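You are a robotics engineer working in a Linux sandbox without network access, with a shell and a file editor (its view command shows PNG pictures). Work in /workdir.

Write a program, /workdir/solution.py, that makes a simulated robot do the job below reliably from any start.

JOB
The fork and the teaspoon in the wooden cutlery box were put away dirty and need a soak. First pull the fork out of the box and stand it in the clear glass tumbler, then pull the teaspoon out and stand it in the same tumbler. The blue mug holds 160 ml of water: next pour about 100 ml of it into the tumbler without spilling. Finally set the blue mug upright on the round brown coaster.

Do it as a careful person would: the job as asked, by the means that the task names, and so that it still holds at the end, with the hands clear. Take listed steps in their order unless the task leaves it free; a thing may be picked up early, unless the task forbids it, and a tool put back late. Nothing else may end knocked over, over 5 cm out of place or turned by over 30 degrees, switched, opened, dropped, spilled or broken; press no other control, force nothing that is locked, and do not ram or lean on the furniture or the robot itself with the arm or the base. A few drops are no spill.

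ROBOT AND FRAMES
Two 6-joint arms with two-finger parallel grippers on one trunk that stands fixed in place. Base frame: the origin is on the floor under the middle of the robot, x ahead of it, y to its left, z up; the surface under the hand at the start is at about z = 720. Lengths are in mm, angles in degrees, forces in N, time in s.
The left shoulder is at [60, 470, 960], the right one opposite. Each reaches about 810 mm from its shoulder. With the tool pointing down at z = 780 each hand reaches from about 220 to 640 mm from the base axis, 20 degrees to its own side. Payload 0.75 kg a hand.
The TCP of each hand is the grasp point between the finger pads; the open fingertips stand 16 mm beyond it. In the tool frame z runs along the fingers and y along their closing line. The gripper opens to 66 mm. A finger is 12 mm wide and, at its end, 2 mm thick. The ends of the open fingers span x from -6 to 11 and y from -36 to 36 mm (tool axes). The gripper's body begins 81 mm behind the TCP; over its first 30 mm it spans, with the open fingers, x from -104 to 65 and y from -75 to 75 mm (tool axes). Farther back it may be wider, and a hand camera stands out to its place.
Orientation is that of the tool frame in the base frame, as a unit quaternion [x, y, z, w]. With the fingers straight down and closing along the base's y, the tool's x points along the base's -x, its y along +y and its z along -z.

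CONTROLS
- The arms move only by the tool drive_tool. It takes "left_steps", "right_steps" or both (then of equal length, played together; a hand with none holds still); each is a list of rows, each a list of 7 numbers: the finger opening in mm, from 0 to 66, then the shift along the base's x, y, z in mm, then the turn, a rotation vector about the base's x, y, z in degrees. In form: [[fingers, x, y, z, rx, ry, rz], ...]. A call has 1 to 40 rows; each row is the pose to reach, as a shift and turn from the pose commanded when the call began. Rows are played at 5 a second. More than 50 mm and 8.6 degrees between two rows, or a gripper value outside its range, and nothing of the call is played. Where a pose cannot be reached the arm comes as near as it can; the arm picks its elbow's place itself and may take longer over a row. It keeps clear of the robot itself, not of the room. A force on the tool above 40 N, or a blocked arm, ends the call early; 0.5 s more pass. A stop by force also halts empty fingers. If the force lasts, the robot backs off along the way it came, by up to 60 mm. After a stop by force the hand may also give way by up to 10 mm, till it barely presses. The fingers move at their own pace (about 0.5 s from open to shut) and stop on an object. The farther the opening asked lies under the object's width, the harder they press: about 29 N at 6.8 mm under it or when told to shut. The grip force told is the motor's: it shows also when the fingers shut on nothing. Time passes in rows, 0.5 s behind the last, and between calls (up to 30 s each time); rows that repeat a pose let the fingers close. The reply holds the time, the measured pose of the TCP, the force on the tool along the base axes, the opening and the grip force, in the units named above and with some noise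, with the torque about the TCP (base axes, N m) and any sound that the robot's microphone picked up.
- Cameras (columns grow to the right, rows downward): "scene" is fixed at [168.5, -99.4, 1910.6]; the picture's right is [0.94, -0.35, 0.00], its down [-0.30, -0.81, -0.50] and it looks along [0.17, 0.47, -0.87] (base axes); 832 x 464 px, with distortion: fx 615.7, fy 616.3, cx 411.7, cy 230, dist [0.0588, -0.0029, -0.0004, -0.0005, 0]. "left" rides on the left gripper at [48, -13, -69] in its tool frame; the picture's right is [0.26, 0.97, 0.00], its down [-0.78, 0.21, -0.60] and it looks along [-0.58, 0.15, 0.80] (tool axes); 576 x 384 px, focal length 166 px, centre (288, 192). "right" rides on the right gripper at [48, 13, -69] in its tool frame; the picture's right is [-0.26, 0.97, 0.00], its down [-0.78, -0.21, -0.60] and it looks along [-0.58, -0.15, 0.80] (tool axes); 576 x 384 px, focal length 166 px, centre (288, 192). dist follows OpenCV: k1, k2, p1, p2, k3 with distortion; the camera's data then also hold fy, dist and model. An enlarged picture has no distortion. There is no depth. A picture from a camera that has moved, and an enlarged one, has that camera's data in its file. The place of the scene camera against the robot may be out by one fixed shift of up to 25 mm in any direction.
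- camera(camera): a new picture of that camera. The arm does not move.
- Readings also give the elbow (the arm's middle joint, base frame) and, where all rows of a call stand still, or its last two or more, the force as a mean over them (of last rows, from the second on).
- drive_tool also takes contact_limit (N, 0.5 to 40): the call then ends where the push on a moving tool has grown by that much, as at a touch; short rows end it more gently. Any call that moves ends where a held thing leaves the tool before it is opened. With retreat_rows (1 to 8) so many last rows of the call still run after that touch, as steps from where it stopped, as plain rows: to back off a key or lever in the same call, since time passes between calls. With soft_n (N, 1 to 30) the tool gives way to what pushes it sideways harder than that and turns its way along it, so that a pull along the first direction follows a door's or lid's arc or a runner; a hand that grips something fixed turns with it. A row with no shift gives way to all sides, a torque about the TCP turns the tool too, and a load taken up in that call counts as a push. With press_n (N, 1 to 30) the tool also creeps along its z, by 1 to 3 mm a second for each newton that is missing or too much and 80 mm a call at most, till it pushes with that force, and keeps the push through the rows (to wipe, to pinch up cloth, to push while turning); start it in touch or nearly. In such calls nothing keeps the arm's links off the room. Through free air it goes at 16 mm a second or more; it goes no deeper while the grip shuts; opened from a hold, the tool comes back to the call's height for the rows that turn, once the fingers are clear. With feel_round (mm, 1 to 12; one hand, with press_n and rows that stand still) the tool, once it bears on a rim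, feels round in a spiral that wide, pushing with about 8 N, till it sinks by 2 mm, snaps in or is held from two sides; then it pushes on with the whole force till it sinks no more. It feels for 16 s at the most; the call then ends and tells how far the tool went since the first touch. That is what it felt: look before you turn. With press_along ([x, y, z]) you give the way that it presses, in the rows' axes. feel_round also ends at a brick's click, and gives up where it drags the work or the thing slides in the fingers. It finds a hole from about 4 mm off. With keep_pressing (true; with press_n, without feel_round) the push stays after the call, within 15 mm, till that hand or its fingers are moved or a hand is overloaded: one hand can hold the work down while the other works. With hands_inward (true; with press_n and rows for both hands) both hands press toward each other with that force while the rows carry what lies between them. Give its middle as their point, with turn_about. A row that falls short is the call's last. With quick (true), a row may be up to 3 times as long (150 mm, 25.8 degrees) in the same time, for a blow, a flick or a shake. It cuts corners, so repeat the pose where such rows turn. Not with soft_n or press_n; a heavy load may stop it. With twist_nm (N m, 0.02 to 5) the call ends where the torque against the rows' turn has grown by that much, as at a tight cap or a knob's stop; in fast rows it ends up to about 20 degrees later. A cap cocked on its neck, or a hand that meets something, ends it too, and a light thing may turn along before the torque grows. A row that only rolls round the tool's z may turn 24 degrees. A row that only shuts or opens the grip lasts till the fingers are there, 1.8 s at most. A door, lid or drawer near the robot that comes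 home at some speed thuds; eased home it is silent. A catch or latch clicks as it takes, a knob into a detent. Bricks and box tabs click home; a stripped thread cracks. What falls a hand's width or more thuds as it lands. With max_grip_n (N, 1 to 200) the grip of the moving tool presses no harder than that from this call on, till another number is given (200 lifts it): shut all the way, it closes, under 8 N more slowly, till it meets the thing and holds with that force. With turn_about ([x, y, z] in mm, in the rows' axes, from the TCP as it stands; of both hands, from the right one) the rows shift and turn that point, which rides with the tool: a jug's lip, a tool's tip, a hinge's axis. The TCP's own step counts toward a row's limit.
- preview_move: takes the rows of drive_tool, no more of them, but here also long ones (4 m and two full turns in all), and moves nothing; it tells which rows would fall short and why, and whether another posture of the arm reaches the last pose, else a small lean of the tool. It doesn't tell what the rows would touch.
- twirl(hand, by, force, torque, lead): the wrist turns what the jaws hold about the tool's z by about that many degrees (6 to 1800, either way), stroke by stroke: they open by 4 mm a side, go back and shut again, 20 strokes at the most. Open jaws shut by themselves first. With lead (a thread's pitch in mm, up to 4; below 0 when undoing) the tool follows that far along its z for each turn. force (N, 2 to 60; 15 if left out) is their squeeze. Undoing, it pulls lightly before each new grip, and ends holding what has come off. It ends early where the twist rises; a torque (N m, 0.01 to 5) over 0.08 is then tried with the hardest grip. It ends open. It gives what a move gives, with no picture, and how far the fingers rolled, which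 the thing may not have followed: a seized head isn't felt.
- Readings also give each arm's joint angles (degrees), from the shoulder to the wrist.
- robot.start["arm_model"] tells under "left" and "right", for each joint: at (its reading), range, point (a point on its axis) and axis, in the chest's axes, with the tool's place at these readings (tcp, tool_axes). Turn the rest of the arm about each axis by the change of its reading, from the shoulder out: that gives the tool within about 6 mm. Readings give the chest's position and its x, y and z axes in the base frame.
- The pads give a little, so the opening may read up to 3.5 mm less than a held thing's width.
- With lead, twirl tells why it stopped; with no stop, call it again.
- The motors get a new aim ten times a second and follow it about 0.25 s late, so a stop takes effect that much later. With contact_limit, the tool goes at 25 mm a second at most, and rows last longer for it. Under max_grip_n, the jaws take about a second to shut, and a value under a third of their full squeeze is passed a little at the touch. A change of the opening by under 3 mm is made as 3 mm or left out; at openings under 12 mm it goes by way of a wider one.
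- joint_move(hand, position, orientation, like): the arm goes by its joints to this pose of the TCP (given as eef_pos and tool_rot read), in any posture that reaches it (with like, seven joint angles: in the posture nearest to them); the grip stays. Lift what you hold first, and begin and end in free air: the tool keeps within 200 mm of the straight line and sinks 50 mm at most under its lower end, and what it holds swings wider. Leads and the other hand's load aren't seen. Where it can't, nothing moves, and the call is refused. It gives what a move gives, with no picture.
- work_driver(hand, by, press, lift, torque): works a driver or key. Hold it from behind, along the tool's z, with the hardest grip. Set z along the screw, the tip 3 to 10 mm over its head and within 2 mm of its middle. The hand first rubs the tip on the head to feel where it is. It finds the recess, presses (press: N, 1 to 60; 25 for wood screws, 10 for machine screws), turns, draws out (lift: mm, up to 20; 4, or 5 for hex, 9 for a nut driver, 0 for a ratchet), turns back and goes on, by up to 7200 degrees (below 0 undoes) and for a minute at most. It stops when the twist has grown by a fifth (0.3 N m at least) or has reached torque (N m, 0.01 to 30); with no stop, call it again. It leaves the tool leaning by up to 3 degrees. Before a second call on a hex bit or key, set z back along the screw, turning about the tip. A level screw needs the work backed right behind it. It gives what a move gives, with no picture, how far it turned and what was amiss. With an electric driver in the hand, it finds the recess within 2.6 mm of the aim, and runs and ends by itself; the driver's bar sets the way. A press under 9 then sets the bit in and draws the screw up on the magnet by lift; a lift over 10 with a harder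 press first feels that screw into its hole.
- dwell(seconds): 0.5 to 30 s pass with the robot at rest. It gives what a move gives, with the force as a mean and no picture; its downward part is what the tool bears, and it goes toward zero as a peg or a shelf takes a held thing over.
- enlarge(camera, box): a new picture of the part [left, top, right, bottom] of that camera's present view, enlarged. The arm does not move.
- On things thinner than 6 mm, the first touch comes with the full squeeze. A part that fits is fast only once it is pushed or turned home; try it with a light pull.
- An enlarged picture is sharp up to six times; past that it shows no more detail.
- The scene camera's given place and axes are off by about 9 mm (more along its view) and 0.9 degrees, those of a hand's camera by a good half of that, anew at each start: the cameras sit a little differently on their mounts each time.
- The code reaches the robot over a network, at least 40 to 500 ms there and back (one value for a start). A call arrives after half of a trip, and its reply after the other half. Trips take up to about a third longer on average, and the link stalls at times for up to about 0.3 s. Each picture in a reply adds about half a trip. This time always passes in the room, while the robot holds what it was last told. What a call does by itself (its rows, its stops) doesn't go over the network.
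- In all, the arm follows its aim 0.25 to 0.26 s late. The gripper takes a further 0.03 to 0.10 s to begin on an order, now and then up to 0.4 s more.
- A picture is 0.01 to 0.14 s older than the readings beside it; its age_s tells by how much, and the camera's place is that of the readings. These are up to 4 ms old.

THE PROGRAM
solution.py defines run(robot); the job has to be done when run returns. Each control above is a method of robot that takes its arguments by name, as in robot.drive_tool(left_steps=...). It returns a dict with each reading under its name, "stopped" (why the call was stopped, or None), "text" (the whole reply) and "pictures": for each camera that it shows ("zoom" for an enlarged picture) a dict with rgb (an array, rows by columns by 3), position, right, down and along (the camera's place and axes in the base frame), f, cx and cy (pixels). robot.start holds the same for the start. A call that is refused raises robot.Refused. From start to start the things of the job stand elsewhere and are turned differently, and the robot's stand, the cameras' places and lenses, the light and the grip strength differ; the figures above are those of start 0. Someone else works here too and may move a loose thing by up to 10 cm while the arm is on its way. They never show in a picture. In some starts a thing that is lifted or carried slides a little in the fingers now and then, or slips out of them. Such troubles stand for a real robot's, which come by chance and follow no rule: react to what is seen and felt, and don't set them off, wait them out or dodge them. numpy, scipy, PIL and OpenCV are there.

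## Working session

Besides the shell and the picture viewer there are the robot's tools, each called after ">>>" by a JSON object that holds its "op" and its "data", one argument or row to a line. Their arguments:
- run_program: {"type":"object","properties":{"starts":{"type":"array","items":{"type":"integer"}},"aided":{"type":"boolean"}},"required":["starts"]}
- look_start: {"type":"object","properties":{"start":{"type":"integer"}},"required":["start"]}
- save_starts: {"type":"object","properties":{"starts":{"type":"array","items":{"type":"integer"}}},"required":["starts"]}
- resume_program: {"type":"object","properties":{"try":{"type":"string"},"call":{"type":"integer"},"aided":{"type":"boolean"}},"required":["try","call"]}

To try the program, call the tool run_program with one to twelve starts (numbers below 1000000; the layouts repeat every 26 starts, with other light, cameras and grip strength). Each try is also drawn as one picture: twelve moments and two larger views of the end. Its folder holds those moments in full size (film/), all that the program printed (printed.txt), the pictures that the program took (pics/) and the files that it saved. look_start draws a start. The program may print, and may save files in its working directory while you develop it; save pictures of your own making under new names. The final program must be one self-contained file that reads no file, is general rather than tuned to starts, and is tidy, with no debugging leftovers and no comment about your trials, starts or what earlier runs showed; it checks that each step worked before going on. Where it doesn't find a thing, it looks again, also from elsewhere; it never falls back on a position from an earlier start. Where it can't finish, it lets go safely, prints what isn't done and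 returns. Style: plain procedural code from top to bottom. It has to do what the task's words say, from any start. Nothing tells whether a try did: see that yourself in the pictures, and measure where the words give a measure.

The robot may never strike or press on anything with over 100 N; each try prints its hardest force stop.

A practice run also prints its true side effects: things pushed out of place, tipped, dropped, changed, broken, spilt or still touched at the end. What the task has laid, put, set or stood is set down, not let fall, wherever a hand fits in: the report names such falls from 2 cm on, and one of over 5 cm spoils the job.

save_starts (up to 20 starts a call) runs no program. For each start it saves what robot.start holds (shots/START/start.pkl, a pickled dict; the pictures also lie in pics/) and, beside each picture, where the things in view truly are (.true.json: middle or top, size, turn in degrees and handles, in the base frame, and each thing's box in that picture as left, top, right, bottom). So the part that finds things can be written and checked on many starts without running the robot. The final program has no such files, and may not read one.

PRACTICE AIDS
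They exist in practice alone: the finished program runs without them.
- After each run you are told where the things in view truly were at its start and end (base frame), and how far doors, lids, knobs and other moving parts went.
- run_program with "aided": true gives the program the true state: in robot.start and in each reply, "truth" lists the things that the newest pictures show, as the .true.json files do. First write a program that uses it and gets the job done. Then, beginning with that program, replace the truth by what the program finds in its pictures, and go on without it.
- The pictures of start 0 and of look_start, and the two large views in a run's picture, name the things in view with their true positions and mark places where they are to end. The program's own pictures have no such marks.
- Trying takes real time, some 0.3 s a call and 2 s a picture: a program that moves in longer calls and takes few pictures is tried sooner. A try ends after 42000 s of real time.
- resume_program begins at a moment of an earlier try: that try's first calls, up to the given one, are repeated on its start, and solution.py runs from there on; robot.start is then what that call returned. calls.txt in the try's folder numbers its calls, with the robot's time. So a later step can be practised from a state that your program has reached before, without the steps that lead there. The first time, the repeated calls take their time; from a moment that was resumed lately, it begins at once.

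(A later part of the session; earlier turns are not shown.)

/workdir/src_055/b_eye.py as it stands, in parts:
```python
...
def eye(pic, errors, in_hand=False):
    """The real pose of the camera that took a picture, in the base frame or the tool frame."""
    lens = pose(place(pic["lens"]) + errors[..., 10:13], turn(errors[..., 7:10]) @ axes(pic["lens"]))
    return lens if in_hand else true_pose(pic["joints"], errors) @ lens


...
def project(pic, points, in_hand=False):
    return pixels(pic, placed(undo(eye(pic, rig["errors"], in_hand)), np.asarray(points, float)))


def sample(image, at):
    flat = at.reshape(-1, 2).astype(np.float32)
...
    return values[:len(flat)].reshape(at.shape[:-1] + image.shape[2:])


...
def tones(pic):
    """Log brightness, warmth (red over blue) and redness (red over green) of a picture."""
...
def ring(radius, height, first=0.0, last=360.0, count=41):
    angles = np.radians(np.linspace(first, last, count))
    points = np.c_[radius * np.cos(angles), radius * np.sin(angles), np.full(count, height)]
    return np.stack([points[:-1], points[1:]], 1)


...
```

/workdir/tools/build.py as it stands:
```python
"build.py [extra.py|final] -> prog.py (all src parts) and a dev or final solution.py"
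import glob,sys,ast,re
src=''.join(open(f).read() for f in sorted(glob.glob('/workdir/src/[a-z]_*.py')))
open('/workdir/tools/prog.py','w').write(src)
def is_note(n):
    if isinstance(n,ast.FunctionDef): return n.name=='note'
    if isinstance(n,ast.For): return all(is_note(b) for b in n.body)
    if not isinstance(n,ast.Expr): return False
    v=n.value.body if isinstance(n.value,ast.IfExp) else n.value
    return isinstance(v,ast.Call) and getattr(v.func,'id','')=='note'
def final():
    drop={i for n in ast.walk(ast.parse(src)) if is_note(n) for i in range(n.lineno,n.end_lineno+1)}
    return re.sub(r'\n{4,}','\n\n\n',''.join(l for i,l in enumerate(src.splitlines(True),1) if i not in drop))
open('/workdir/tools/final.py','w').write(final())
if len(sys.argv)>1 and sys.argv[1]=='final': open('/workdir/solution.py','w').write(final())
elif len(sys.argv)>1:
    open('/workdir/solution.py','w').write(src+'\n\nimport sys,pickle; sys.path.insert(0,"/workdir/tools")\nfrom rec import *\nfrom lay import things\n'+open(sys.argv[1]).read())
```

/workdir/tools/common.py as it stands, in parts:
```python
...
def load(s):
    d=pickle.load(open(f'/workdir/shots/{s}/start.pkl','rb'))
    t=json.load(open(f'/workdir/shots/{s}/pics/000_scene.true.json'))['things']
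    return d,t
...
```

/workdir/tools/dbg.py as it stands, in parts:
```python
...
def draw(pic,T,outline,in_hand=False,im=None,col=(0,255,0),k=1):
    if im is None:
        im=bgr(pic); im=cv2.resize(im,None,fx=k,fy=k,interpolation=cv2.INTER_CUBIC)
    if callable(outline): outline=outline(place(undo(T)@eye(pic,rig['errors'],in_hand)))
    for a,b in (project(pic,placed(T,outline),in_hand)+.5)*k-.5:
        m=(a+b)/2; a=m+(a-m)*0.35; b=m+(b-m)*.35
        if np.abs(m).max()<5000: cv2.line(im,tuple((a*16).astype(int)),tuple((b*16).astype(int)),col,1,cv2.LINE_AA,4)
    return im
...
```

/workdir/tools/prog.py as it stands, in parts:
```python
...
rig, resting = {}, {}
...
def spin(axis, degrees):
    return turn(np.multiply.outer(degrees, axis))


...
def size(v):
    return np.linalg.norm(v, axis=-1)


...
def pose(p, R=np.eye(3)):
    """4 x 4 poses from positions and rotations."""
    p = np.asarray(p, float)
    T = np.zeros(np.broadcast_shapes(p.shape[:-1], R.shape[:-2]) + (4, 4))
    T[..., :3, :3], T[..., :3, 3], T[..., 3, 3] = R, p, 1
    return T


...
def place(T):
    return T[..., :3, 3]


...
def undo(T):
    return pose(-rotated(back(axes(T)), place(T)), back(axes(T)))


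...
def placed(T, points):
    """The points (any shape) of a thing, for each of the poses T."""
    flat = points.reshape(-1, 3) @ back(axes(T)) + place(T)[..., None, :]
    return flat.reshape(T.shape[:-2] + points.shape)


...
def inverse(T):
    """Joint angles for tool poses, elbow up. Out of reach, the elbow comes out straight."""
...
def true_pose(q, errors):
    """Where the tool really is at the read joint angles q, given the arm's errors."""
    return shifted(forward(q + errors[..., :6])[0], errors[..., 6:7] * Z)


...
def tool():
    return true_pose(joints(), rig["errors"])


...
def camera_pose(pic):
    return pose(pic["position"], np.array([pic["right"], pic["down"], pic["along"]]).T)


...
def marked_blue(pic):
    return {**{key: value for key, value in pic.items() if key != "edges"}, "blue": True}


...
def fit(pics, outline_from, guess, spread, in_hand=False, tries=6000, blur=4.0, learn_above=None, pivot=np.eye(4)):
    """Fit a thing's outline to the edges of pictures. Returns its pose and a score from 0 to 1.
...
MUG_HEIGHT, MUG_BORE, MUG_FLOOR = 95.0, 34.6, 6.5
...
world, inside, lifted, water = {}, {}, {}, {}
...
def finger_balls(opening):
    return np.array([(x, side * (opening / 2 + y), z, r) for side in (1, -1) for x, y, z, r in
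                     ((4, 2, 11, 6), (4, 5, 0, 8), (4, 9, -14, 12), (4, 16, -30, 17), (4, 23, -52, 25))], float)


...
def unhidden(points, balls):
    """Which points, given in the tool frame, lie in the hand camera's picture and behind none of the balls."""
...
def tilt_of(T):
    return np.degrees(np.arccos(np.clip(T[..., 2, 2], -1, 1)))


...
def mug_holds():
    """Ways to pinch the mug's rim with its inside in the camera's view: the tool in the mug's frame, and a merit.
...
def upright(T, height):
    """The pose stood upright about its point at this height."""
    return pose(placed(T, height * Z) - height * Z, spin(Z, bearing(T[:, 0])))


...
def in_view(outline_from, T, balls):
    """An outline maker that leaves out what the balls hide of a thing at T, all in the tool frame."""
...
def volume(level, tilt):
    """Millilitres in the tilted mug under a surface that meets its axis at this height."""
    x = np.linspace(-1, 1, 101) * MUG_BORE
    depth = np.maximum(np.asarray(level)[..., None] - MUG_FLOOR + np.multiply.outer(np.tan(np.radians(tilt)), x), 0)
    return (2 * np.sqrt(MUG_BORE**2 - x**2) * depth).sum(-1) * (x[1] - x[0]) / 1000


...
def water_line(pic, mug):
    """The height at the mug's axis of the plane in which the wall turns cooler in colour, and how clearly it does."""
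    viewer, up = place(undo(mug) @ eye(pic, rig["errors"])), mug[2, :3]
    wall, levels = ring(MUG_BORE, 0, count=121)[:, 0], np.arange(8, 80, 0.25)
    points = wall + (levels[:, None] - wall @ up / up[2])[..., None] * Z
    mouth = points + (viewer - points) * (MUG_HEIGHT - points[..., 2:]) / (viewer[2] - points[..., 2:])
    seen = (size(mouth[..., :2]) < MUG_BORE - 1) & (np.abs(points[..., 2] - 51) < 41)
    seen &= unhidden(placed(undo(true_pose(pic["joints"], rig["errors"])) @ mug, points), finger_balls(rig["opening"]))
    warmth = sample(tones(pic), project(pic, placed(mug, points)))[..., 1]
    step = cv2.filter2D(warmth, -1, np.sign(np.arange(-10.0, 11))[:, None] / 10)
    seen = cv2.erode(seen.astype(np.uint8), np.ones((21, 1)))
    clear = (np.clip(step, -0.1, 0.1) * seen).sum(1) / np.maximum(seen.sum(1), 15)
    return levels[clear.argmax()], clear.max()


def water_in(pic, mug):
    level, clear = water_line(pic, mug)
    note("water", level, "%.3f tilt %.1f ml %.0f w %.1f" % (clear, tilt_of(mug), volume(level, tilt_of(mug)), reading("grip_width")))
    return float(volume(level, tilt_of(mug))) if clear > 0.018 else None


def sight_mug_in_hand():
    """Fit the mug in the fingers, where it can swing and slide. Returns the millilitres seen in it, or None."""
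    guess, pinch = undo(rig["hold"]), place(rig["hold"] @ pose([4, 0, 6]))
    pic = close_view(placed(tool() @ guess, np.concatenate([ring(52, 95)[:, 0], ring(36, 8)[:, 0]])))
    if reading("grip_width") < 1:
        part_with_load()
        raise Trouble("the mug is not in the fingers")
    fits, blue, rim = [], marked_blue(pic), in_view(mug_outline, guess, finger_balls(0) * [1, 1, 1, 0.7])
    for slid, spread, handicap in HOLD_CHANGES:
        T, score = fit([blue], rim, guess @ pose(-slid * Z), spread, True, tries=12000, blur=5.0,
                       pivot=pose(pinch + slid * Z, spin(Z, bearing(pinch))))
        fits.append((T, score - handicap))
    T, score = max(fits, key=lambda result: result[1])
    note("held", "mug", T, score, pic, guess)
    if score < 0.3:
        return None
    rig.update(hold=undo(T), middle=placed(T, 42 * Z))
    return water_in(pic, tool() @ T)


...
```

View /workdir/v/a.png

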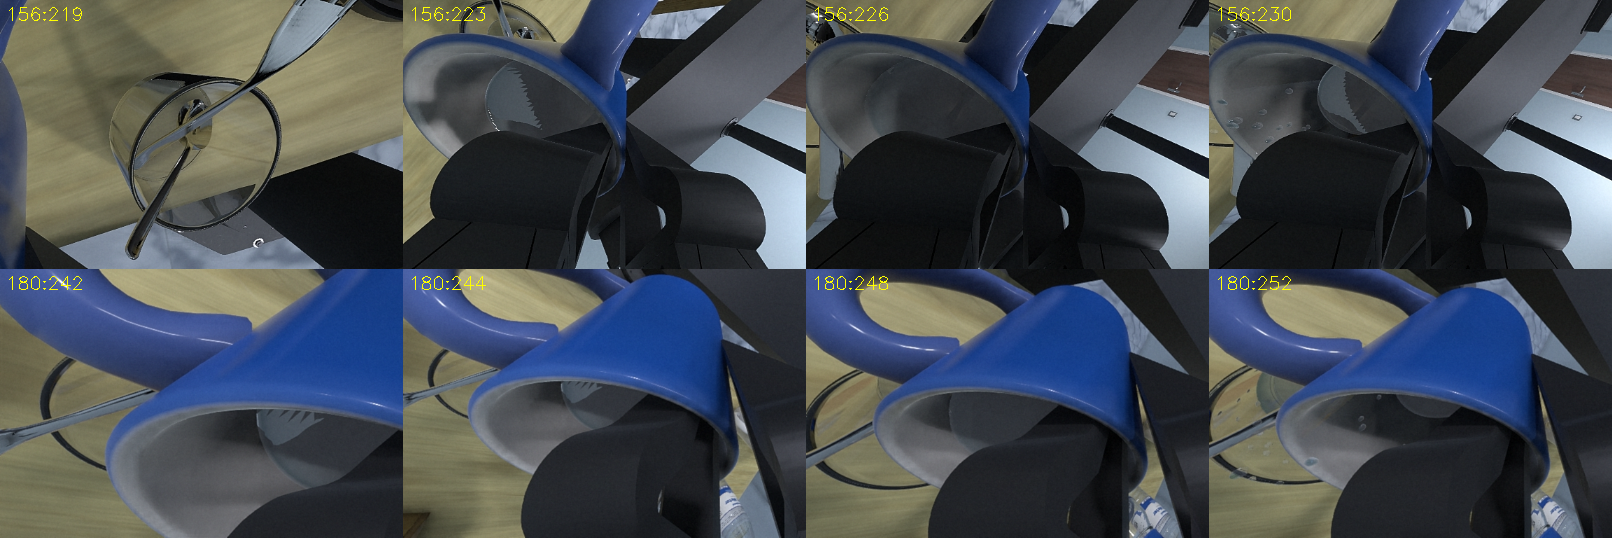

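>>> {"op": "run_program", "data": {
  "starts": [156,180]
}}

```text
start 156: the program ran to its end; ended at 389 s after 221 calls; force stops 0; side effects: none; picture: runs/056_start156/film.png
truly, at the start (base frame, mm): fork middle [621.0, 496.0, 804.0], turned 96.0 degrees; tumbler middle [307.0, 390.0, 766.0], turned -58.0 degrees; teaspoon middle [669.0, 487.0, 784.0], turned -86.0 degrees; mug middle [272.0, 622.0, 767.0], turned 57.0 degrees; coaster middle [447.0, 511.0, 723.0], turned 102.0 degrees; kettle lid middle [416.0, 215.0, 935.0], turned to -0.0 degrees (shut 0.0, open 82.0); kettle middle [394.0, 200.0, 835.0], turned -145.0 degrees; kettle switch middle [332.0, 156.0, 757.0], turned to -0.0 degrees (shut 0.0, open 14.0); kettle base middle [418.0, 217.0, 730.0], turned -85.0 degrees; lid middle [448.0, 777.0, 873.0], turned -75.0 degrees
truly, at the end (base frame, mm): fork middle [334.0, 376.0, 809.0], turned -38.0 degrees; tumbler middle [307.0, 390.0, 766.0], turned -58.0 degrees; teaspoon middle [294.0, 397.0, 788.0], turned -53.0 degrees; mug middle [452.0, 496.0, 773.0], turned -56.0 degrees; coaster middle [447.0, 511.0, 723.0], turned 102.0 degrees; kettle lid middle [416.0, 215.0, 935.0], turned to -0.0 degrees (shut 0.0, open 82.0); lid middle [448.0, 777.0, 873.0], turned -75.0 degrees; kettle middle [394.0, 200.0, 835.0], turned -145.0 degrees
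truly, parts that move: kettle lid turns from 0 (shut) to 82 (open) degrees: -0 at the start, -0 to -0 on the way, -0 at the end; kettle switch turns from 0 (shut) to 14 (open) degrees: -0 at the start, -0 to -0 on the way, -0 at the end
Stopping, since 131 ml were poured instead of 100. Not done: check the result.

start 180: the program ran to its end; ended at 571 s after 298 calls; force stops 0; side effects: none; picture: runs/056_start180/film.png
truly, at the start (base frame, mm): fork middle [609.0, -156.0, 804.0], turned 90.0 degrees; tumbler middle [339.0, -121.0, 766.0], turned 136.0 degrees; teaspoon middle [656.0, -170.0, 784.0], turned -92.0 degrees; mug middle [269.0, 114.0, 767.0], turned -86.0 degrees; coaster middle [479.0, 24.0, 723.0], turned 177.0 degrees; kettle lid middle [378.0, -316.0, 935.0], turned to -0.0 degrees (shut 0.0, open 82.0); lid middle [463.0, 140.0, 873.0], turned -80.0 degrees; lid middle [493.0, 280.0, 930.0], turned -90.0 degrees; kettle middle [355.0, -328.0, 835.0], turned -150.0 degrees; coffee jar middle [463.0, 140.0, 801.0], turned -80.0 degrees; mug middle [313.0, 253.0, 767.0], turned -90.0 degrees; water bottle middle [493.0, 280.0, 826.0], turned -90.0 degrees; kettle base middle [381.0, -314.0, 730.0], turned -90.0 degrees; sugar bowl lid middle [608.0, 100.0, 796.0], turned -70.0 degrees; lid middle [618.0, 260.0, 827.0], turned -85.0 degrees; sugar bowl middle [608.0, 100.0, 752.0], turned -70.0 degrees
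truly, at the end (base frame, mm): fork middle [317.0, -141.0, 809.0], turned -145.0 degrees; tumbler middle [339.0, -121.0, 766.0], turned 136.0 degrees; teaspoon middle [349.0, -112.0, 788.0], turned -155.0 degrees; mug middle [490.0, 4.0, 773.0], turned -51.0 degrees; coaster middle [480.0, 24.0, 723.0], turned 177.0 degrees; kettle lid middle [378.0, -316.0, 935.0], turned to -0.0 degrees (shut 0.0, open 82.0); lid middle [493.0, 280.0, 930.0], turned -90.0 degrees; kettle middle [355.0, -328.0, 835.0], turned -150.0 degrees; water bottle middle [493.0, 280.0, 826.0], turned -90.0 degrees; mug middle [313.0, 253.0, 767.0], turned -90.0 degrees; kettle base middle [381.0, -314.0, 730.0], turned -90.0 degrees; lid middle [463.0, 140.0, 873.0], turned -80.0 degrees
truly, parts that move: kettle lid turns from 0 (shut) to 82 (open) degrees: -0 at the start, -0 to -0 on the way, -0 at the end; kettle switch turns from 0 (shut) to 14 (open) degrees: -0 at the start, -0 to -0 on the way, -0 at the end
Trying again: there is no room to set the mug down.
The job is done: about 108 ml were poured.
```

```bash
cd /workdir && for s in 156 180; do echo == $s; grep -E "grasp mug|held mug|water|pour|retry|plan " runs/056_start$s/log.txt | grep -v snap | tail -32 | cut -c1-150; done
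```

```text
== 156
 26 c86 t138 plan stand the fork 191.0
 27 c89 t146 plan stand the fork 191.0
 39 c128 t209 plan stand the teaspoon 126.0
 40 c132 t221 plan stand the teaspoon 126.0
 51 c159 t265 water 49.75 0.049 tilt 0.0 ml 162 w 66.0
 53 c166 t280 grasp mug [ 29.8  12.1 137.2  -1.9  31.1 123.2] slant 0 clear 35.29419
 53 c171 t289 held mug 0.63 [  3.6 -34.5  64.2] moved [ 1.3  0.3 -1.7] [-0.6 -1.4 -0.3] 
 54 c171 t289 water 50.75 0.011 tilt 1.6 ml 166 w 4.0
 54 c175 t295 held mug 0.70 [ -0.1 -36.7  63.7] moved [-4.3  0.1  0.6] [0.  1.8 0.7] 
 55 c175 t295 water 48.0 0.016 tilt 0.9 ml 156 w 4.0
 55 c175 t295 plan pour 48.0
 56 c179 t311 plan pour 48.0
 56 c182 t316 held mug 0.70 [  0.5 -36.2  63.7] moved [ 0.8 -0.2 -0.1] [-0.4 -0.2 -0.4] 
 57 c182 t316 water 49.75 0.084 tilt 31.7 ml 162 w 4.0
 57 c183 t320 pour 50.0 [[-5.0, 3.0, 133.0, -38.0, 75.0, -121.0], [6.0, 23.0, 124.0, -45.0, 99.0, -108.0]]
 57 c185 t321 held mug 0.65 [ -0.7 -37.5  63.8] moved [-1.7  0.6 -0. ] [0.5 0.9 0.4] 
 58 c185 t321 water 47.0 0.055 tilt 43.8 ml 152 w 4.0
 58 c189 t328 held mug 0.73 [  1.3 -36.9  63.9] moved [ 2.1  0.5 -0.1] [ 0.1 -1.3 -0.7] 
 59 c189 t328 water 29.0 0.045 tilt 44.8 ml 87 w 4.0
 59 c189 t328 poured 74.74890990651572 {'full': 162.49066220479392, 'poured': 75.88122758738146}
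 59 c193 t334 held mug 0.71 [  0.8 -36.9  64.1] moved [-0.5 -0.2 -0.2] [-0.   0.2  0.2] 
 60 c193 t334 water 28.75 0.040 tilt 44.0 ml 85 w 4.0
 60 c193 t334 poured 79.41935514592517 {'full': 162.49066220479392, 'poured': 77.04049685311023}
 60 c194 t338 plan set the mug down 44.0
 61 c197 t345 plan set the mug down 44.0
 61 c200 t351 held mug 0.67 [  1.7 -36.7  64.5] moved [ 0.8  0.3 -0.4] [ 0.2 -0.6 -0.2] 
 62 c200 t351 water 15.25 0.015 tilt 0.8 ml 33 w 4.0
 63 c210 t371 water 15.0 0.039 tilt 0.0 ml 32 w 66.0
 69 c220 t384 stop 131 ml were poured instead of 100
== 180
 58 c198 t371 water 50.75 0.088 tilt 31.6 ml 166 w 5.2
 58 c199 t375 pour 150.0 [[58.0, 26.0, 97.0, -48.0, 63.0, 22.0], [69.0, 35.0, 98.0, -73.0, 83.0, 43.0]]
 58 c201 t376 held mug 0.69 [ 8.4 37.1 62.6] moved [-2.5  1.6 -1.5] [0.3 1.6 0.5] 
 59 c201 t376 water 47.5 0.062 tilt 43.9 ml 154 w 5.0
 59 c205 t383 held mug 0.70 [ 8.7 37.3 62.8] moved [-0.3  0.1 -0.2] [0.1 0.1 0.1] 
 60 c205 t383 water 18.75 0.063 tilt 43.9 ml 55 w 5.0
 60 c205 t383 poured 75.14753763036539 {'full': 160.6121574394206, 'poured': 105.73041484184913}
 60 c206 t387 plan set the mug down 45.0
 60 c209 t394 held mug 0.50 [10.2 35.5 63.3] moved [-1.2 -2.1 -0.6] [-1.3  0.8  0.5] 
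 61 c209 t394 water 38.75 0.013 tilt 1.6 ml 121 w 5.0
 62 c221 t424 plan carry the mug 24.0
 63 c224 t429 plan carry the mug 23.0
 64 c227 t433 grasp mug [-57.3  40.9  81.8 -19.7  65.7 -59.8] slant 20 clear 46.33513
 64 c234 t444 held mug 0.80 [-25.2 -39.5  72.9] moved [-1.3 -4.4  0.3] [-2.6 -1.  -1.9] 
 65 c234 t444 water 14.25 0.018 tilt 2.8 ml 29 w 6.4
 65 c238 t451 held mug 0.75 [-16.5 -37.6  78.1] moved [-8.7 -5.2 -1.9] [-2.7  6.  -1.4] 
 66 c238 t451 water 15.25 0.021 tilt 6.6 ml 33 w 4.8
 66 c238 t451 retry there is no room to set the mug down
 66 c239 t454 plan set the mug down 49.0
 66 c242 t457 held mug 0.78 [-15.4 -37.5  77.9] moved [-0.8 -0.6  0.4] [-0.4  0.4 -0.1] 
 67 c242 t457 water 17.75 0.034 tilt 0.4 ml 42 w 4.8
 68 c255 t480 plan carry the mug 8.0
 69 c258 t490 plan carry the mug 23.0
 70 c261 t495 grasp mug [-70.9  43.5  76.8  23.7  53.3 108.3] slant 20 clear 30.726254
 70 c268 t505 held mug 0.85 [-28.6 -36.5  74.7] moved [-1.5  0.1  0. ] [0.  0.6 0.5] 
 71 c268 t505 water 20.5 0.010 tilt 0.6 ml 53 w 7.2
 71 c272 t512 held mug 0.84 [-28.9 -36.9  74.8] moved [-0.4  0.4 -0.2] [0.3 0.1 0.1] 
 72 c272 t512 water 21.25 0.010 tilt 0.3 ml 55 w 7.2
 72 c272 t512 plan set the mug down 23.0
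 72 c275 t517 held mug 0.83 [-22.2 -37.1  78.4] moved [ 7.5  1.4 -1. ] [ 0.6 -4.4 -1.2] 
 73 c275 t517 water 19.0 0.014 tilt 5.0 ml 47 w 6.6
 74 c285 t536 water 20.5 0.028 tilt 0.0 ml 53 w 65.6
```

```bash
cd /workdir && cat > v/t64.py <<'E'
"pour table from dev logs"
import glob,re,sys
for f in sorted(sum([glob.glob('/workdir/runs/%s_start*/log.txt'%r) for r in sys.argv[1:]],[])):
    L=open(f).read().splitlines(); i=[k for k,l in enumerate(L) if re.search(r' poured [\d.]+ \{',l)]
    if not i: continue
    sl=[re.search(r'slant (\d+)',l)[1] for l in L[:i[0]] if 'grasp mug' in l][-1]
    W=lambda ls:[re.search(r'water [\d.]+ ([-\d.]+) tilt ([\d.]+) ml (\d+)(?: w ([\d.]+))?',l).groups() for l in ls if re.search(r' water [\d.]+ ',l)]
    a,b=W(L[:i[0]]),W(L[i[0]:])
    pk=[re.search(r'poured ([\d.]+)',L[k])[1][:4] for k in i]
    print(f.split('/')[-2].replace('start',''),'sl',sl,'full',a[0][2],'ready',a[-2][1],'pk',*pk,'| after %s/%s t%s |'%(a[-1][2],a[-1][0][2:],a[-1][1]),*['%s/%s'%(w[2],w[0][2:]) for w in b])
E
python3 v/t64.py 039 051 053 054 056
```

```text
039_104 sl 10 full 164 ready 44.4 pk 74.3 | after 60/069 t43.9 | 61/034 68/031
039_105 sl 10 full 169 ready 44.9 pk 74.3 | after 55/079 t43.9 | 48/033 54/021 53/024 52/022 57/043
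039_107 sl 10 full 160 ready 43.7 pk 74.5 76.9 | after 82/079 t39.0 | 45/052 45/040 51/052
039_109 sl 10 full 167 ready 45.6 pk 75.7 | after 57/071 t42.6 | 52/053 59/046
039_112 sl 10 full 163 ready 44.9 pk 74.5 | after 56/053 t44.0 | 158/059 65/026
039_118 sl 0 full 174 ready 45.0 pk 74.9 | after 60/084 t43.3 | 56/060 62/062
039_128 sl 0 full 164 ready 45.1 pk 73.9 | after 75/067 t43.7 | 90/054 49/036 49/023 64/012 66/054
039_129 sl 0 full 161 ready 44.8 pk 75.1 | after 56/018 t43.5 | 138/035 61/056
039_88 sl 10 full 163 ready 43.7 pk 74.5 | after 62/073 t43.7 | 166/034 54/049
039_90 sl 0 full 163 ready 44.9 pk 74.5 | after 57/044 t44.2 | 56/044 60/047
039_95 sl 10 full 161 ready 44.7 pk 75.1 | after 54/073 t45.4 | 54/051 55/053
039_98 sl 0 full 162 ready 44.8 pk 74.9 | after 54/060 t43.8 | 48/047 57/046
051_130 sl 0 full 164 ready 45.2 pk 74.3 | after 61/028 t43.2 | 158/046 65/045
051_131 sl 0 full 157 ready 44.5 pk 74.3 | after 58/077 t45.7 | 57/035 66/021 64/017 59/017 55/048
051_132 sl 10 full 160 ready 44.9 pk 75.3 | after 57/082 t43.9 | 54/047 60/044
051_133 sl 0 full 155 ready 45.0 pk 74.5 | after 56/047 t44.1 | 164/033 62/055
051_134 sl 0 full 162 ready 44.7 pk 74.7 | after 54/092 t44.0 | 158/033 54/039
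051_135 sl 10 full 161 ready 44.5 pk 75.1 | after 58/056 t43.7 | 162/034 56/043
051_137 sl 0 full 163 ready 44.5 pk 74.5 | after 57/051 t43.9 | 131/042 61/058
051_138 sl 0 full 164 ready 44.5 pk 74.3 | after 61/039 t44.3 | 208/007 61/055
051_144 sl 0 full 164 ready 44.6 pk 74.7 | after 104/017 t43.9 | 136/075 59/042
051_154 sl 0 full 173 ready 44.8 pk 74.5 | after 60/083 t43.7 | 57/053 52/022 49/020 40/014 63/067
053_132 sl 0 full 160 ready 44.6 pk 75.3 | after 57/077 t44.3 | 60/026 181/059 172/048 51/055 59/057
053_140 sl 0 full 165 ready 44.3 pk 74.1 | after 56/078 t45.9 | 144/028 54/051
053_151 sl 0 full 157 ready 45.6 pk 75.9 | after 58/071 t43.7 | 147/036 62/043 163/050 60/029 169/060 63/039 203/051 95/044 91/055 62/038 182/049 83/023 85/021 62/029
054_132 sl 0 full 161 ready 44.6 pk 75.1 | after 58/079 t43.9 | 54/033 110/024 39/062 57/042 57/036 63/041
054_140 sl 0 full 163 ready 44.2 pk 74.5 | after 58/077 t44.2 | 58/028 52/047
054_150 sl 0 full 160 ready 45.0 pk 75.3 | after 54/081 t43.8 | 151/047 60/050 162/026 50/032 68/062 55/054
054_151 sl 0 full 162 ready 45.3 pk 74.9 | after 56/052 t44.2 | 201/003 109/036 152/082 157/034 154/066 60/049
056_156 sl 0 full 162 ready 43.8 pk 74.7 79.4 | after 87/045 t44.8 | 85/040 33/015 32/039
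056_180 sl 0 full 154 ready 43.9 pk 75.1 | after 55/063 t43.9 | 121/013 29/018 33/021 42/034 53/010 55/010 47/014 53/028
```

```bash
cd /workdir && cat tools/dbg.py | head -40; grep -n -A12 "^def tones" src/b_eye.py; grep -n -A8 "^def sample" src/b_eye.py; cat > v/t65.py <<'E'
import sys,re; sys.path.insert(0,'/workdir/tools')
from dbg import *
def unwrap(pic,mug):
    viewer, up = place(undo(mug) @ eye(pic, rig["errors"])), mug[2, :3]
    wall, levels = ring(MUG_BORE, 0, count=121)[:, 0], np.arange(8, 80, 0.25)
    points = wall + (levels[:, None] - wall @ up / up[2])[..., None] * Z
    mouth = points + (viewer - points) * (MUG_HEIGHT - points[..., 2:]) / (viewer[2] - points[..., 2:])
    seen = (size(mouth[..., :2]) < MUG_BORE - 1) & (np.abs(points[..., 2] - 51) < 41)
    seen &= unhidden(placed(undo(true_pose(pic["joints"], rig["errors"])) @ mug, points), finger_balls(rig["opening"]))
    uv=project(pic, placed(mug, points))
    return levels,sample(tones(pic),uv)[...,1],seen,cv2.remap(np.ascontiguousarray(pic['rgb'][...,::-1]),*np.moveaxis(uv.astype(np.float32),-1,0).copy(),1)
def curve(w,seen):
    step = cv2.filter2D(w, -1, np.sign(np.arange(-10.0, 11))[:, None] / 10)
    seen = cv2.erode(seen.astype(np.uint8), np.ones((21, 1)))
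    return (np.clip(step, -0.1, 0.1) * seen).sum(1) / np.maximum(seen.sum(1), 15), seen.sum(1)
def cases(runs=('039','051','053','054','056')):
    for d in sorted(sum([glob.glob('/workdir/runs/%s_start*'%r) for r in runs],[])):
        m=re.findall(r'^ *(\d+) c\d+ t\d+ poured ',open(d+'/log.txt').read(),re.M)
        if m: yield d,[int(m[0])-2]+[int(k)-1 for k in m]
def get(d,n):
    p=L(glob.glob(d+'/%02d_*.pkl'%n)[0]); return p,true_pose(p['joints'],rig['errors'])@p['T']
if __name__=='__main__':
    tiles=[]
    for d,ns in cases():
        U=[]
        for n in ns: p,m=get(d,n); U.append(unwrap(p,m)+(tilt_of(m),))
        out=[]
        for u in U[1:]:
            for w,s in ((u[1],u[2]),(u[1]-U[0][1],u[2]&U[0][2])):
                c,k=curve(w,s); out.append('%3.0f/%.3f n%2d'%(volume(u[0][c.argmax()],u[4]),c.max(),k[c.argmax()]))
        print(d[-12:],*out,sep='   ')
        if d[-12:] in('056_start156','051_start144','039_start128'):
            row=[]
            for u in U[:2]:
                sh=60-int(np.angle((u[2].sum(0)*np.exp(2j*np.pi*np.arange(120)/120)).sum())*60/np.pi)
                f=lambda a:cv2.resize(np.roll(a,sh,1)[::-1],None,fx=2.2,fy=1)
                row+=[f((u[3]*(.6+1.0*u[2][...,None])).clip(0,255).astype(np.uint8)),f(cv2.cvtColor((np.clip(128+600*(u[1]-np.median(u[1][u[2]])),0,255)*u[2]).astype(np.uint8),cv2.COLOR_GRAY2BGR))]
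            row.append(f(cv2.cvtColor((np.clip(128+600*(U[1][1]-U[0][1]),0,255)*u[2]).astype(np.uint8),cv2.COLOR_GRAY2BGR)))
            tiles.append(np.hstack(row))
    cv2.imwrite('/workdir/v/a.png',np.vstack(tiles))
E
python3 v/t65.py
```

```text
import sys,pickle,glob
sys.path.insert(0,'/workdir/tools')
from prog import *
import prog
from mont import mont
from rec import tape,Play
from lay import layout
np.set_printoptions(precision=1,suppress=True,linewidth=200)
def L(f):
    pic=pickle.load(open(f,'rb'))
    if 'balance' not in pic:
        fs=sorted(glob.glob(f.rsplit('/',1)[0]+'/*_survey.pkl')); c=np.roll(pickle.load(open(fs[-1],'rb'))['rgb'],110,1)[-25:,:220].mean((0,1))/[1,1.04,1.08] if fs else np.ones(3); pic['balance']=c.mean()/c
    if 'rig' in pic: rig.update(pic['rig'])
    if 'world' in pic: world.clear(); world.update(pic['world'])
    if len(rig.get('doubt',[]))==13: d=np.eye(19); d[6:,6:]=rig['doubt']; rig['doubt']=d
    return pic
def bgr(pic,gamma=0.7): return (255*(pic['rgb'][:,:,::-1]/255.)**gamma).astype(np.uint8).copy()
def draw(pic,T,outline,in_hand=False,im=None,col=(0,255,0),k=1):
    if im is None:
        im=bgr(pic); im=cv2.resize(im,None,fx=k,fy=k,interpolation=cv2.INTER_CUBIC)
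    if callable(outline): outline=outline(place(undo(T)@eye(pic,rig['errors'],in_hand)))
    for a,b in (project(pic,placed(T,outline),in_hand)+.5)*k-.5:
        m=(a+b)/2; a=m+(a-m)*0.35; b=m+(b-m)*.35
        if np.abs(m).max()<5000: cv2.line(im,tuple((a*16).astype(int)),tuple((b*16).astype(int)),col,1,cv2.LINE_AA,4)
    return im
def show(ims,cols=3,scale=1,labels=None): mont(ims,'/workdir/v/a.png',cols,scale,labels)
57:def tones(pic):
58-    """Log brightness, warmth (red over blue) and redness (red over green) of a picture."""
59-    if "tones" not in pic:
60-        smooth = cv2.GaussianBlur(pic["rgb"] * np.float32(pic["balance"]), (0, 0), 1.0)
61-        r, g, b = np.log(smooth + 15).transpose(2, 0, 1)
62-        pic["tones"] = np.dstack([(r + g + b) / 3, r - b, r - g])
63-    return pic["tones"]
64-
65-
66-def edges(pic, blur):
67-    """Thin edges as vectors of about unit strength, spread over blur pixels.
68-
69-    They are double-angle vectors, or in a picture marked "blue" vectors that point to the bluer side.
30:def sample(image, at):
31-    flat = at.reshape(-1, 2).astype(np.float32)
32-    block = np.vstack([flat, np.zeros((-len(flat) % 2048, 2), np.float32)]).reshape(-1, 2048, 2)
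33-    values = cv2.remap(image, block, None, cv2.INTER_LINEAR).reshape((-1,) + image.shape[2:])
34-    return values[:len(flat)].reshape(at.shape[:-1] + image.shape[2:])
35-
36-
37-def rest(seconds=0.5):
38-    rig["readings"] = rig["robot"].dwell(seconds=seconds)
039_start104    60/0.069 n27    60/0.069 n27
039_start105    55/0.079 n38    54/0.082 n35
039_start107    82/0.079 n31    82/0.079 n24    45/0.052 n32    45/0.051 n24
039_start109    57/0.071 n31    58/0.069 n29
039_start112    56/0.053 n21    56/0.056 n21
039_start118    60/0.084 n20    60/0.083 n19
039_start128    75/0.067 n22    75/0.065 n21
039_start129    56/0.018 n16    56/0.018 n15
/039_start88    62/0.073 n33    61/0.073 n28
/039_start90    57/0.044 n24    56/0.041 n24
/039_start95    54/0.073 n22    55/0.074 n17
/039_start98    54/0.060 n32    53/0.063 n26
051_start130    61/0.028 n35    61/0.027 n35
051_start131    58/0.077 n24    57/0.087 n21
051_start132    57/0.082 n24    57/0.080 n24
051_start133    56/0.047 n41    56/0.046 n41
051_start134    54/0.092 n27    54/0.093 n24
051_start135    58/0.056 n22    59/0.055 n21
051_start137    57/0.051 n18    57/0.051 n18
051_start138    61/0.039 n14    61/0.037 n13
051_start144   104/0.017 n13    66/0.020 n13
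051_start154    60/0.083 n23    60/0.081 n22
053_start132    57/0.077 n21    57/0.076 n21
053_start140    56/0.078 n30    56/0.078 n22
053_start151    58/0.071 n15    58/0.070 n15
054_start132    58/0.079 n42    58/0.076 n42
054_start140    58/0.077 n36    58/0.078 n35
054_start150    54/0.081 n21    54/0.076 n20
054_start151    56/0.052 n11    56/0.050 n11
056_start156    87/0.045 n16    87/0.038 n16    85/0.040 n16    85/0.033 n16
056_start180    55/0.063 n26    55/0.063 n26
```

View /workdir/v/a.png

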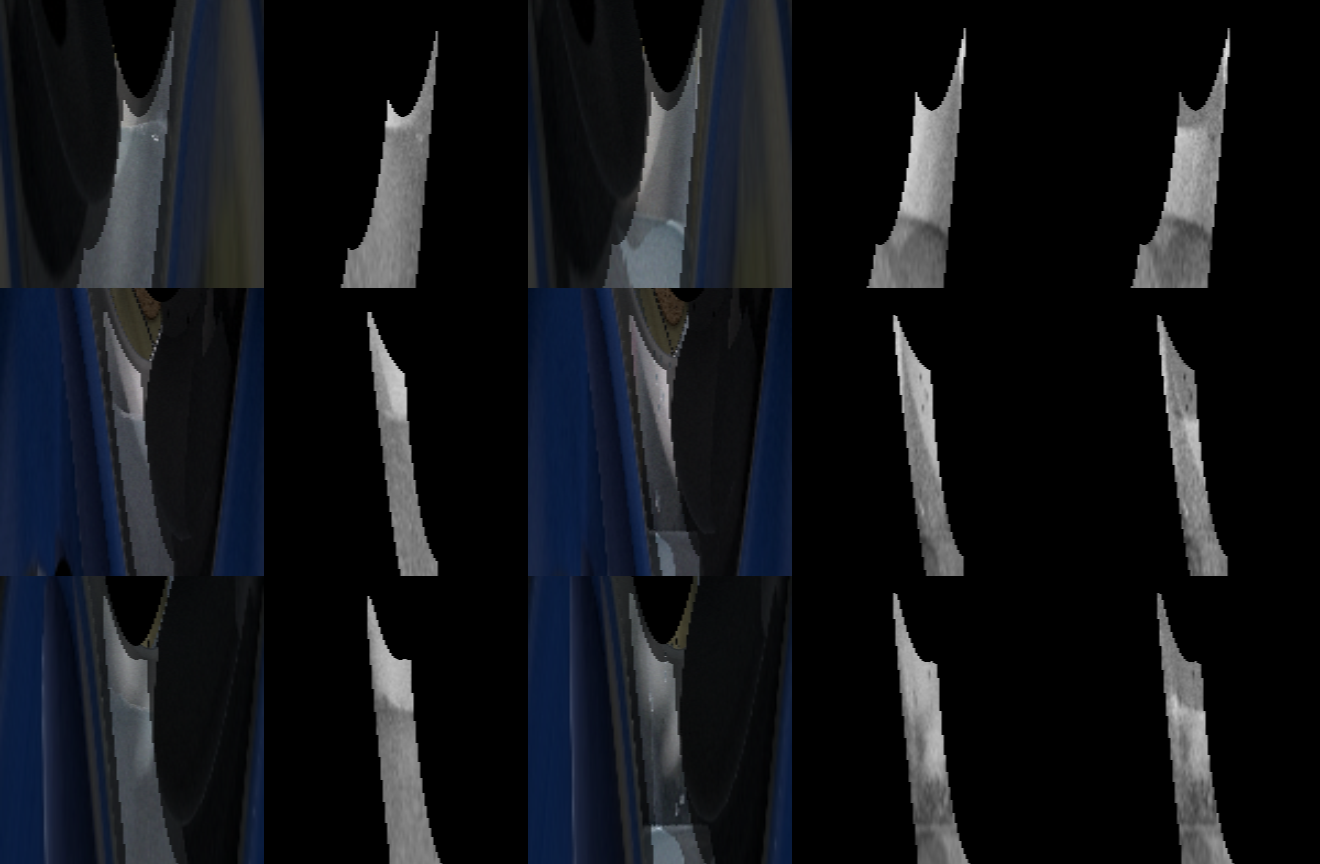

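```bash
cd /workdir; cat > v/t66.py <<'E'
import sys,re,os; sys.path.insert(0,'/workdir/v')
from t65 import *
if not os.path.exists('/workdir/v/water.pkl'):
    D=[]
    for d,ns in cases():
        for f in glob.glob(d+'/*_mug.pkl'):
            n=int(os.path.basename(f).split('_')[0]); p=L(f)
            if p['score']<.42 or (p['kind']=='measure' and n<30): continue
            m=true_pose(p['joints'],rig['errors'])@p['T'] if p['kind']=='held' else upright(p['T'],94)
            k=sum(n>=x for x in ns[1:]); truth={'039_start107':[160,82,48],'056_start156':[160,57,34]}.get(d[-12:],[160,58])[k]
            lv,w,s,im=unwrap(p,m); wall=ring(MUG_BORE,0,count=121)[:,0]; up=m[2,:3]
            t=sample(tones(p),project(p,placed(m,wall+(lv[:,None]-wall@up/up[2])[...,None]*Z)))
            D.append((d[-12:]+':%d'%n,'pour' if n in ns[1:] else ('table' if p['kind']=='measure' else 'held')+str(min(k,1)),truth,tilt_of(m),t,s))
    pickle.dump(D,open('/workdir/v/water.pkl','wb'))
D=pickle.load(open('/workdir/v/water.pkl','rb')); lv=np.arange(8,80,.25)
def st(w,h): return cv2.filter2D(w,-1,np.sign(np.arange(-h,h+1.))[:,None]/h)
def pool(step,seen,h=10):
    seen=cv2.erode(seen.astype(np.uint8),np.ones((2*h+1,1))); return (np.clip(step,-.1,.1)*seen).sum(1)/np.maximum(seen.sum(1),15)
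def ev(tag,f,verbose=False):
    R={}
    for n,k,truth,tilt,t,s in D:
        c=f(t[...,0].copy(),t[...,1].copy(),t[...,2].copy(),s); ml=volume(lv,tilt); near=np.abs(ml-truth)<16
        R.setdefault(k,[]).append((c[near].max()-c[np.abs(ml-truth)>24].max(),c.max(),ml[c.argmax()]-truth,n))
    print('%-16s'%tag,*['%s %d/%d m%.3f'%(k,sum(abs(r[2])>20 for r in R[k]),len(R[k]),np.percentile([r[0] for r in R[k]],10)) for k in sorted(R)],sep=' | ')
    if verbose:
        for k in('pour','table0','table1'): print(k,'sd %.1f mean %.1f minclear %.3f'%(np.std([r[2] for r in R[k]]),np.mean([r[2] for r in R[k]]),min(r[1] for r in R[k])),[(r[3],round(r[0],3),round(r[1],3),round(r[2])) for r in sorted(R[k])[:3]])
if __name__=='__main__':
  for h in(10,6):
    for k in(0,.1,.2,.3): ev('w-%.1fL h%d'%(k,h),lambda l,w,g,s:pool(st(w-k*l,h),s,h))
  for k in(0,.1,.2):
    ev('sharp %.1f'%k,lambda l,w,g,s:pool(2*st(w-k*l,6)-st(w-k*l,12),s,8))
    ev('rg %.1f'%k,lambda l,w,g,s:pool(st((w+g)/1.6-k*l,8),s,8))
E
python3 v/t66.py
```

```text
w-0.0L h10       | held0 0/159 m0.029 | held1 32/70 m-0.042 | pour 3/33 m0.003 | table0 0/102 m0.028 | table1 9/70 m-0.001
w-0.1L h10       | held0 0/159 m0.035 | held1 20/70 m-0.028 | pour 2/33 m0.036 | table0 0/102 m0.023 | table1 8/70 m-0.001
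w-0.2L h10       | held0 1/159 m0.036 | held1 15/70 m-0.021 | pour 0/33 m0.055 | table0 0/102 m0.021 | table1 7/70 m0.001
w-0.3L h10       | held0 1/159 m0.034 | held1 13/70 m-0.014 | pour 0/33 m0.058 | table0 0/102 m0.015 | table1 7/70 m0.002
w-0.0L h6        | held0 0/159 m0.021 | held1 31/70 m-0.029 | pour 3/33 m0.008 | table0 0/102 m0.020 | table1 9/70 m-0.001
w-0.1L h6        | held0 0/159 m0.027 | held1 22/70 m-0.019 | pour 1/33 m0.028 | table0 0/102 m0.016 | table1 8/70 m-0.001
w-0.2L h6        | held0 2/159 m0.026 | held1 14/70 m-0.015 | pour 0/33 m0.041 | table0 0/102 m0.014 | table1 7/70 m0.001
w-0.3L h6        | held0 2/159 m0.029 | held1 12/70 m-0.016 | pour 0/33 m0.047 | table0 0/102 m0.010 | table1 7/70 m0.001
sharp 0.0        | held0 1/159 m0.011 | held1 33/70 m-0.009 | pour 2/33 m0.004 | table0 0/102 m0.007 | table1 7/70 m-0.000
rg 0.0           | held0 0/159 m0.028 | held1 32/70 m-0.032 | pour 3/33 m0.003 | table0 0/102 m0.026 | table1 8/70 m-0.001
sharp 0.1        | held0 0/159 m0.014 | held1 25/70 m-0.012 | pour 1/33 m0.013 | table0 0/102 m0.005 | table1 7/70 m-0.000
rg 0.1           | held0 0/159 m0.035 | held1 18/70 m-0.023 | pour 2/33 m0.031 | table0 0/102 m0.021 | table1 8/70 m-0.000
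sharp 0.2        | held0 0/159 m0.016 | held1 14/70 m-0.009 | pour 0/33 m0.019 | table0 0/102 m0.004 | table1 6/70 m0.000
rg 0.2           | held0 1/159 m0.034 | held1 14/70 m-0.013 | pour 0/33 m0.054 | table0 0/102 m0.019 | table1 6/70 m0.001
```

```bash
cd /workdir && cat > v/t67.py <<'E'
import sys,json; sys.path.insert(0,'/workdir/v')
from t66 import *
ev('k.2',lambda l,w,g,s:pool(st(w-.2*l,10),s),True)
for n,k,truth,tilt,t,s in D:
    c=pool(st(t[...,1]-.2*t[...,0],10),s); ml=volume(lv[c.argmax()],tilt)
    if k=='table1' and abs(ml-truth)>14: print(n,round(float(ml)),round(c.max(),3),end='; ')
print()
ims=[]
for s,ref,ns in((156,57,(226,230,235)),(180,58,(248,252,256))):
    r=L(glob.glob('/workdir/runs/056_start%d/%d_*.pkl'%(s,ref))[0])
    for n in ns:
        f='/workdir/runs/055_start%d/pics/%d_zoom.'%(s,n); j=json.load(open(f+'json')); j['rgb']=cv2.imread(f+'png')[:,:,::-1]
        q=inverse(camera_pose(j)@undo(r['lens'])); p=dict(j,joints=q,balance=r['balance'],lens=r['lens'])
        best=[]
        for a in((0,) if s==156 else (0,10,20,-10,-20)):
            g=pose([4,0,6],spin(Y,a))@pose([-4,0,-6])@r['T']
            best.append(fit([marked_blue(p)],in_view(mug_outline,g,finger_balls(0)*[1,1,1,.7]),g,[4,4,8,4,4,3],True,tries=30000,blur=5.,pivot=pose(95*Z)))
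        T,sc=max(best,key=lambda b:b[1]); m=true_pose(q,rig['errors'])@T
        _,w,seen,_=unwrap(p,m); wall=ring(MUG_BORE,0,count=121)[:,0]; up=m[2,:3]
        t=sample(tones(p),project(p,placed(m,wall+(lv[:,None]-wall@up/up[2])[...,None]*Z)))
        print(s,n,'fit %.2f tilt %.1f'%(sc,tilt_of(m)),*['k%.1f %.0f/%.3f'%(k,volume(lv[c.argmax()],tilt_of(m)),c.max()) for k in(0,.2) for c in[pool(st(t[...,1]-k*t[...,0],10),seen)]])
E
python3 v/t67.py
```

```text
k.2              | held0 1/159 m0.036 | held1 15/70 m-0.021 | pour 0/33 m0.055 | table0 0/102 m0.021 | table1 7/70 m0.001
pour sd 3.7 mean 0.3 minclear 0.035 [('056_start156:59', np.float64(0.022), np.float64(0.035), -1), ('056_start180:59', np.float64(0.046), np.float64(0.049), -3), ('056_start156:58', np.float64(0.05), np.float64(0.07), -4)]
table0 sd 2.6 mean 2.6 minclear 0.018 [('039_start104:51', np.float64(0.012), np.float64(0.019), 5), ('051_start135:53', np.float64(0.014), np.float64(0.026), 2), ('039_start128:58', np.float64(0.014), np.float64(0.029), 2)]
table1 sd 28.4 mean 6.8 minclear 0.000 [('054_start132:85', np.float64(-0.025), np.float64(0.025), 44), ('054_start151:88', np.float64(-0.023), np.float64(0.022), 50), ('054_start132:84', np.float64(-0.017), np.float64(0.02), 52)]
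053_start132:112 23 0.006; 053_start132:126 275 0.0; 053_start132:99 23 0.005; 054_start132:90 85 0.003; 054_start132:85 102 0.025; 054_start132:87 73 0.008; 054_start132:84 110 0.02; 054_start151:88 108 0.022; 
156 226 fit 0.74 tilt 45.0 k0.0 152/0.050 k0.2 154/0.038
156 230 fit 0.68 tilt 44.7 k0.0 91/0.049 k0.2 59/0.070
156 235 fit 0.71 tilt 44.2 k0.0 95/0.029 k0.2 33/0.068
180 248 fit 0.16 tilt 45.0 k0.0 88/0.008 k0.2 88/0.017
180 252 fit 0.14 tilt 43.4 k0.0 100/0.006 k0.2 101/0.015
180 256 fit 0.18 tilt 45.8 k0.0 153/0.007 k0.2 161/0.014
```

```bash
cd /workdir && python3 - <<'E'
s=open('v/t67.py').read()
s=s[:s.index("ev('k.2'")]+s[s.index("ims=[]"):]
s=s.replace("((156,57,(226,230,235)),(180,58,(248,252,256)))","((180,58,(244,248,252,256)),)")
s=s.replace("for a in((0,) if s==156 else (0,10,20,-10,-20)):","for a in (mug_holds()[0][:10] if n==244 else [undo(T)]):").replace("g=pose([4,0,6],spin(Y,a))@pose([-4,0,-6])@r['T']","g=undo(a)")
s+="        ims.append(draw(p,m,ring(MUG_BORE,0,count=61)+(lv[pool(st(t[...,1]-.2*t[...,0],10),seen).argmax()]-ring(MUG_BORE,0,count=61)@up/up[2])[...,None]*Z,im=draw(p,T,mug_outline,True),col=(0,0,255)))\nshow(ims,4,.65)\n"
open('v/t68.py','w').write(s)
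E
python3 v/t68.py
```

```text
180 244 fit 0.47 tilt 33.1 k0.0 167/0.057 k0.2 164/0.047
180 248 fit 0.41 tilt 43.6 k0.0 154/0.049 k0.2 155/0.039
180 252 fit 0.43 tilt 43.3 k0.0 125/0.027 k0.2 59/0.039
180 256 fit 0.48 tilt 44.1 k0.0 129/0.027 k0.2 121/0.009
```

View /workdir/v/a.png

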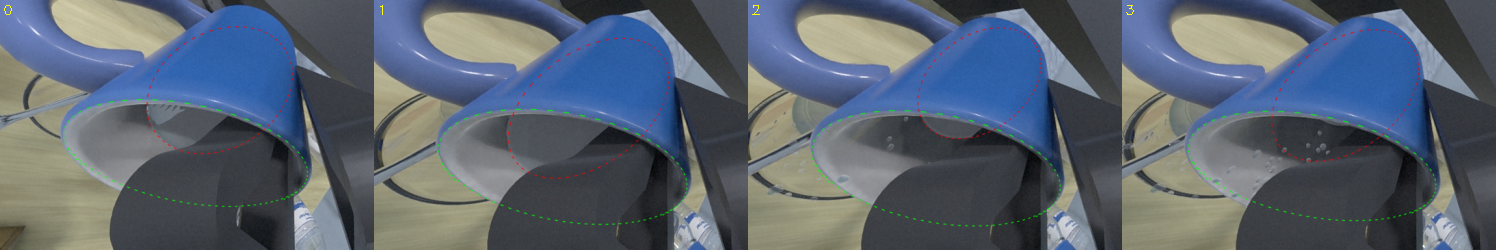

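```bash
cd /workdir && python3 - <<'E'
import sys; sys.path.insert(0,'/workdir/v')
from t66 import *
F=[];G=[]
for n,k,truth,tilt,t,s in D:
    c=pool(st(t[...,1]-.2*t[...,0],10),s); ml=volume(lv,tilt)
    if k=='pour': F.append(c[ml>truth+16].max()); G.append(c.max())
print('false',[round(x,3) for x in map(float,sorted(F)[-6:])],'true',[round(x,3) for x in map(float,sorted(G)[:6])])
p='/workdir/src/f_job.py'; s=open(p).read()
def sub(a,b):
    global s
    assert s.count(a)==1,a; s=s.replace(a,b)
sub('''    """The height at the mug's axis of the plane in which the wall turns cooler in colour, and how clearly it does."""
''','''    """The height at the mug's axis of the plane in which the wall turns cooler in colour, and how clearly it does.

    A shadow cools the colour too, but unlike water it also darkens the wall.
    """
''')
sub("warmth = sample(tones(pic), project(pic, placed(mug, points)))[..., 1]","warmth = sample(tones(pic), project(pic, placed(mug, points))) @ [-0.2, 1, 0]")
sub("def water_in(pic, mug):","def water_in(pic, mug, clear_enough=0.018):")
sub("if clear > 0.018 else None","if clear > clear_enough else None")
sub("return water_in(pic, tool() @ T)","return water_in(pic, tool() @ T, 0.033)")
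open(p,'w').write(s)
E
python3 tools/build.py final; awk 'length>120' solution.py; grep -nE "note|open\(|pickle|truth|/workdir" solution.py
python3 - <<'E'
import sys; sys.path.insert(0,'/workdir/v')
from t65 import *
import prog; prog.note=lambda *a:None
print([[round(water_in(*get(d,n),.033) or 0) for n in ns[1:]] for d,ns in cases()])
E
cp solution.py tools/final_057.py; rm -rf src_057; cp -r src src_057; md5sum solution.py
```

```text
false [0.013, 0.014, 0.017, 0.018, 0.02, 0.079] true [0.035, 0.049, 0.056, 0.062, 0.067, 0.069]
10a3651c2bf6c15476f9be9da2db8d34  solution.pyTraceback (most recent call last):
  File "<stdin>", line 4, in <module>
  File "/workdir/tools/prog.py", line 1583, in water_in
    note("water", level, "%.3f tilt %.1f ml %.0f w %.1f" % (clear, tilt_of(mug), volume(level, tilt_of(mug)), reading("grip_width")))
                                                                                                              ~~~~~~~^^^^^^^^^^^^^^
  File "/workdir/tools/prog.py", line 156, in reading
    return rig["readings"][rig["hand"] + "_" + name]
           ~~~^^^^^^^^^^^^
KeyError: 'readings'
```

```bash
cd /workdir && python3 - <<'E'
import sys; sys.path.insert(0,'/workdir/v')
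from t65 import *
import prog; prog.note=lambda *a:None; prog.reading=lambda n:0
print([[round(water_in(*get(d,n),.033) or 0) for n in ns[1:]] for d,ns in cases()])
E
md5sum solution.py
```

```text
[[61], [56], [85, 44], [60], [58], [61], [75], [58], [62], [58], [55], [55], [62], [57], [58], [59], [56], [60], [57], [61], [56], [62], [57], [56], [58], [58], [59], [55], [56], [53, 33], [55]]
10a3651c2bf6c15476f9be9da2db8d34  solution.py
```

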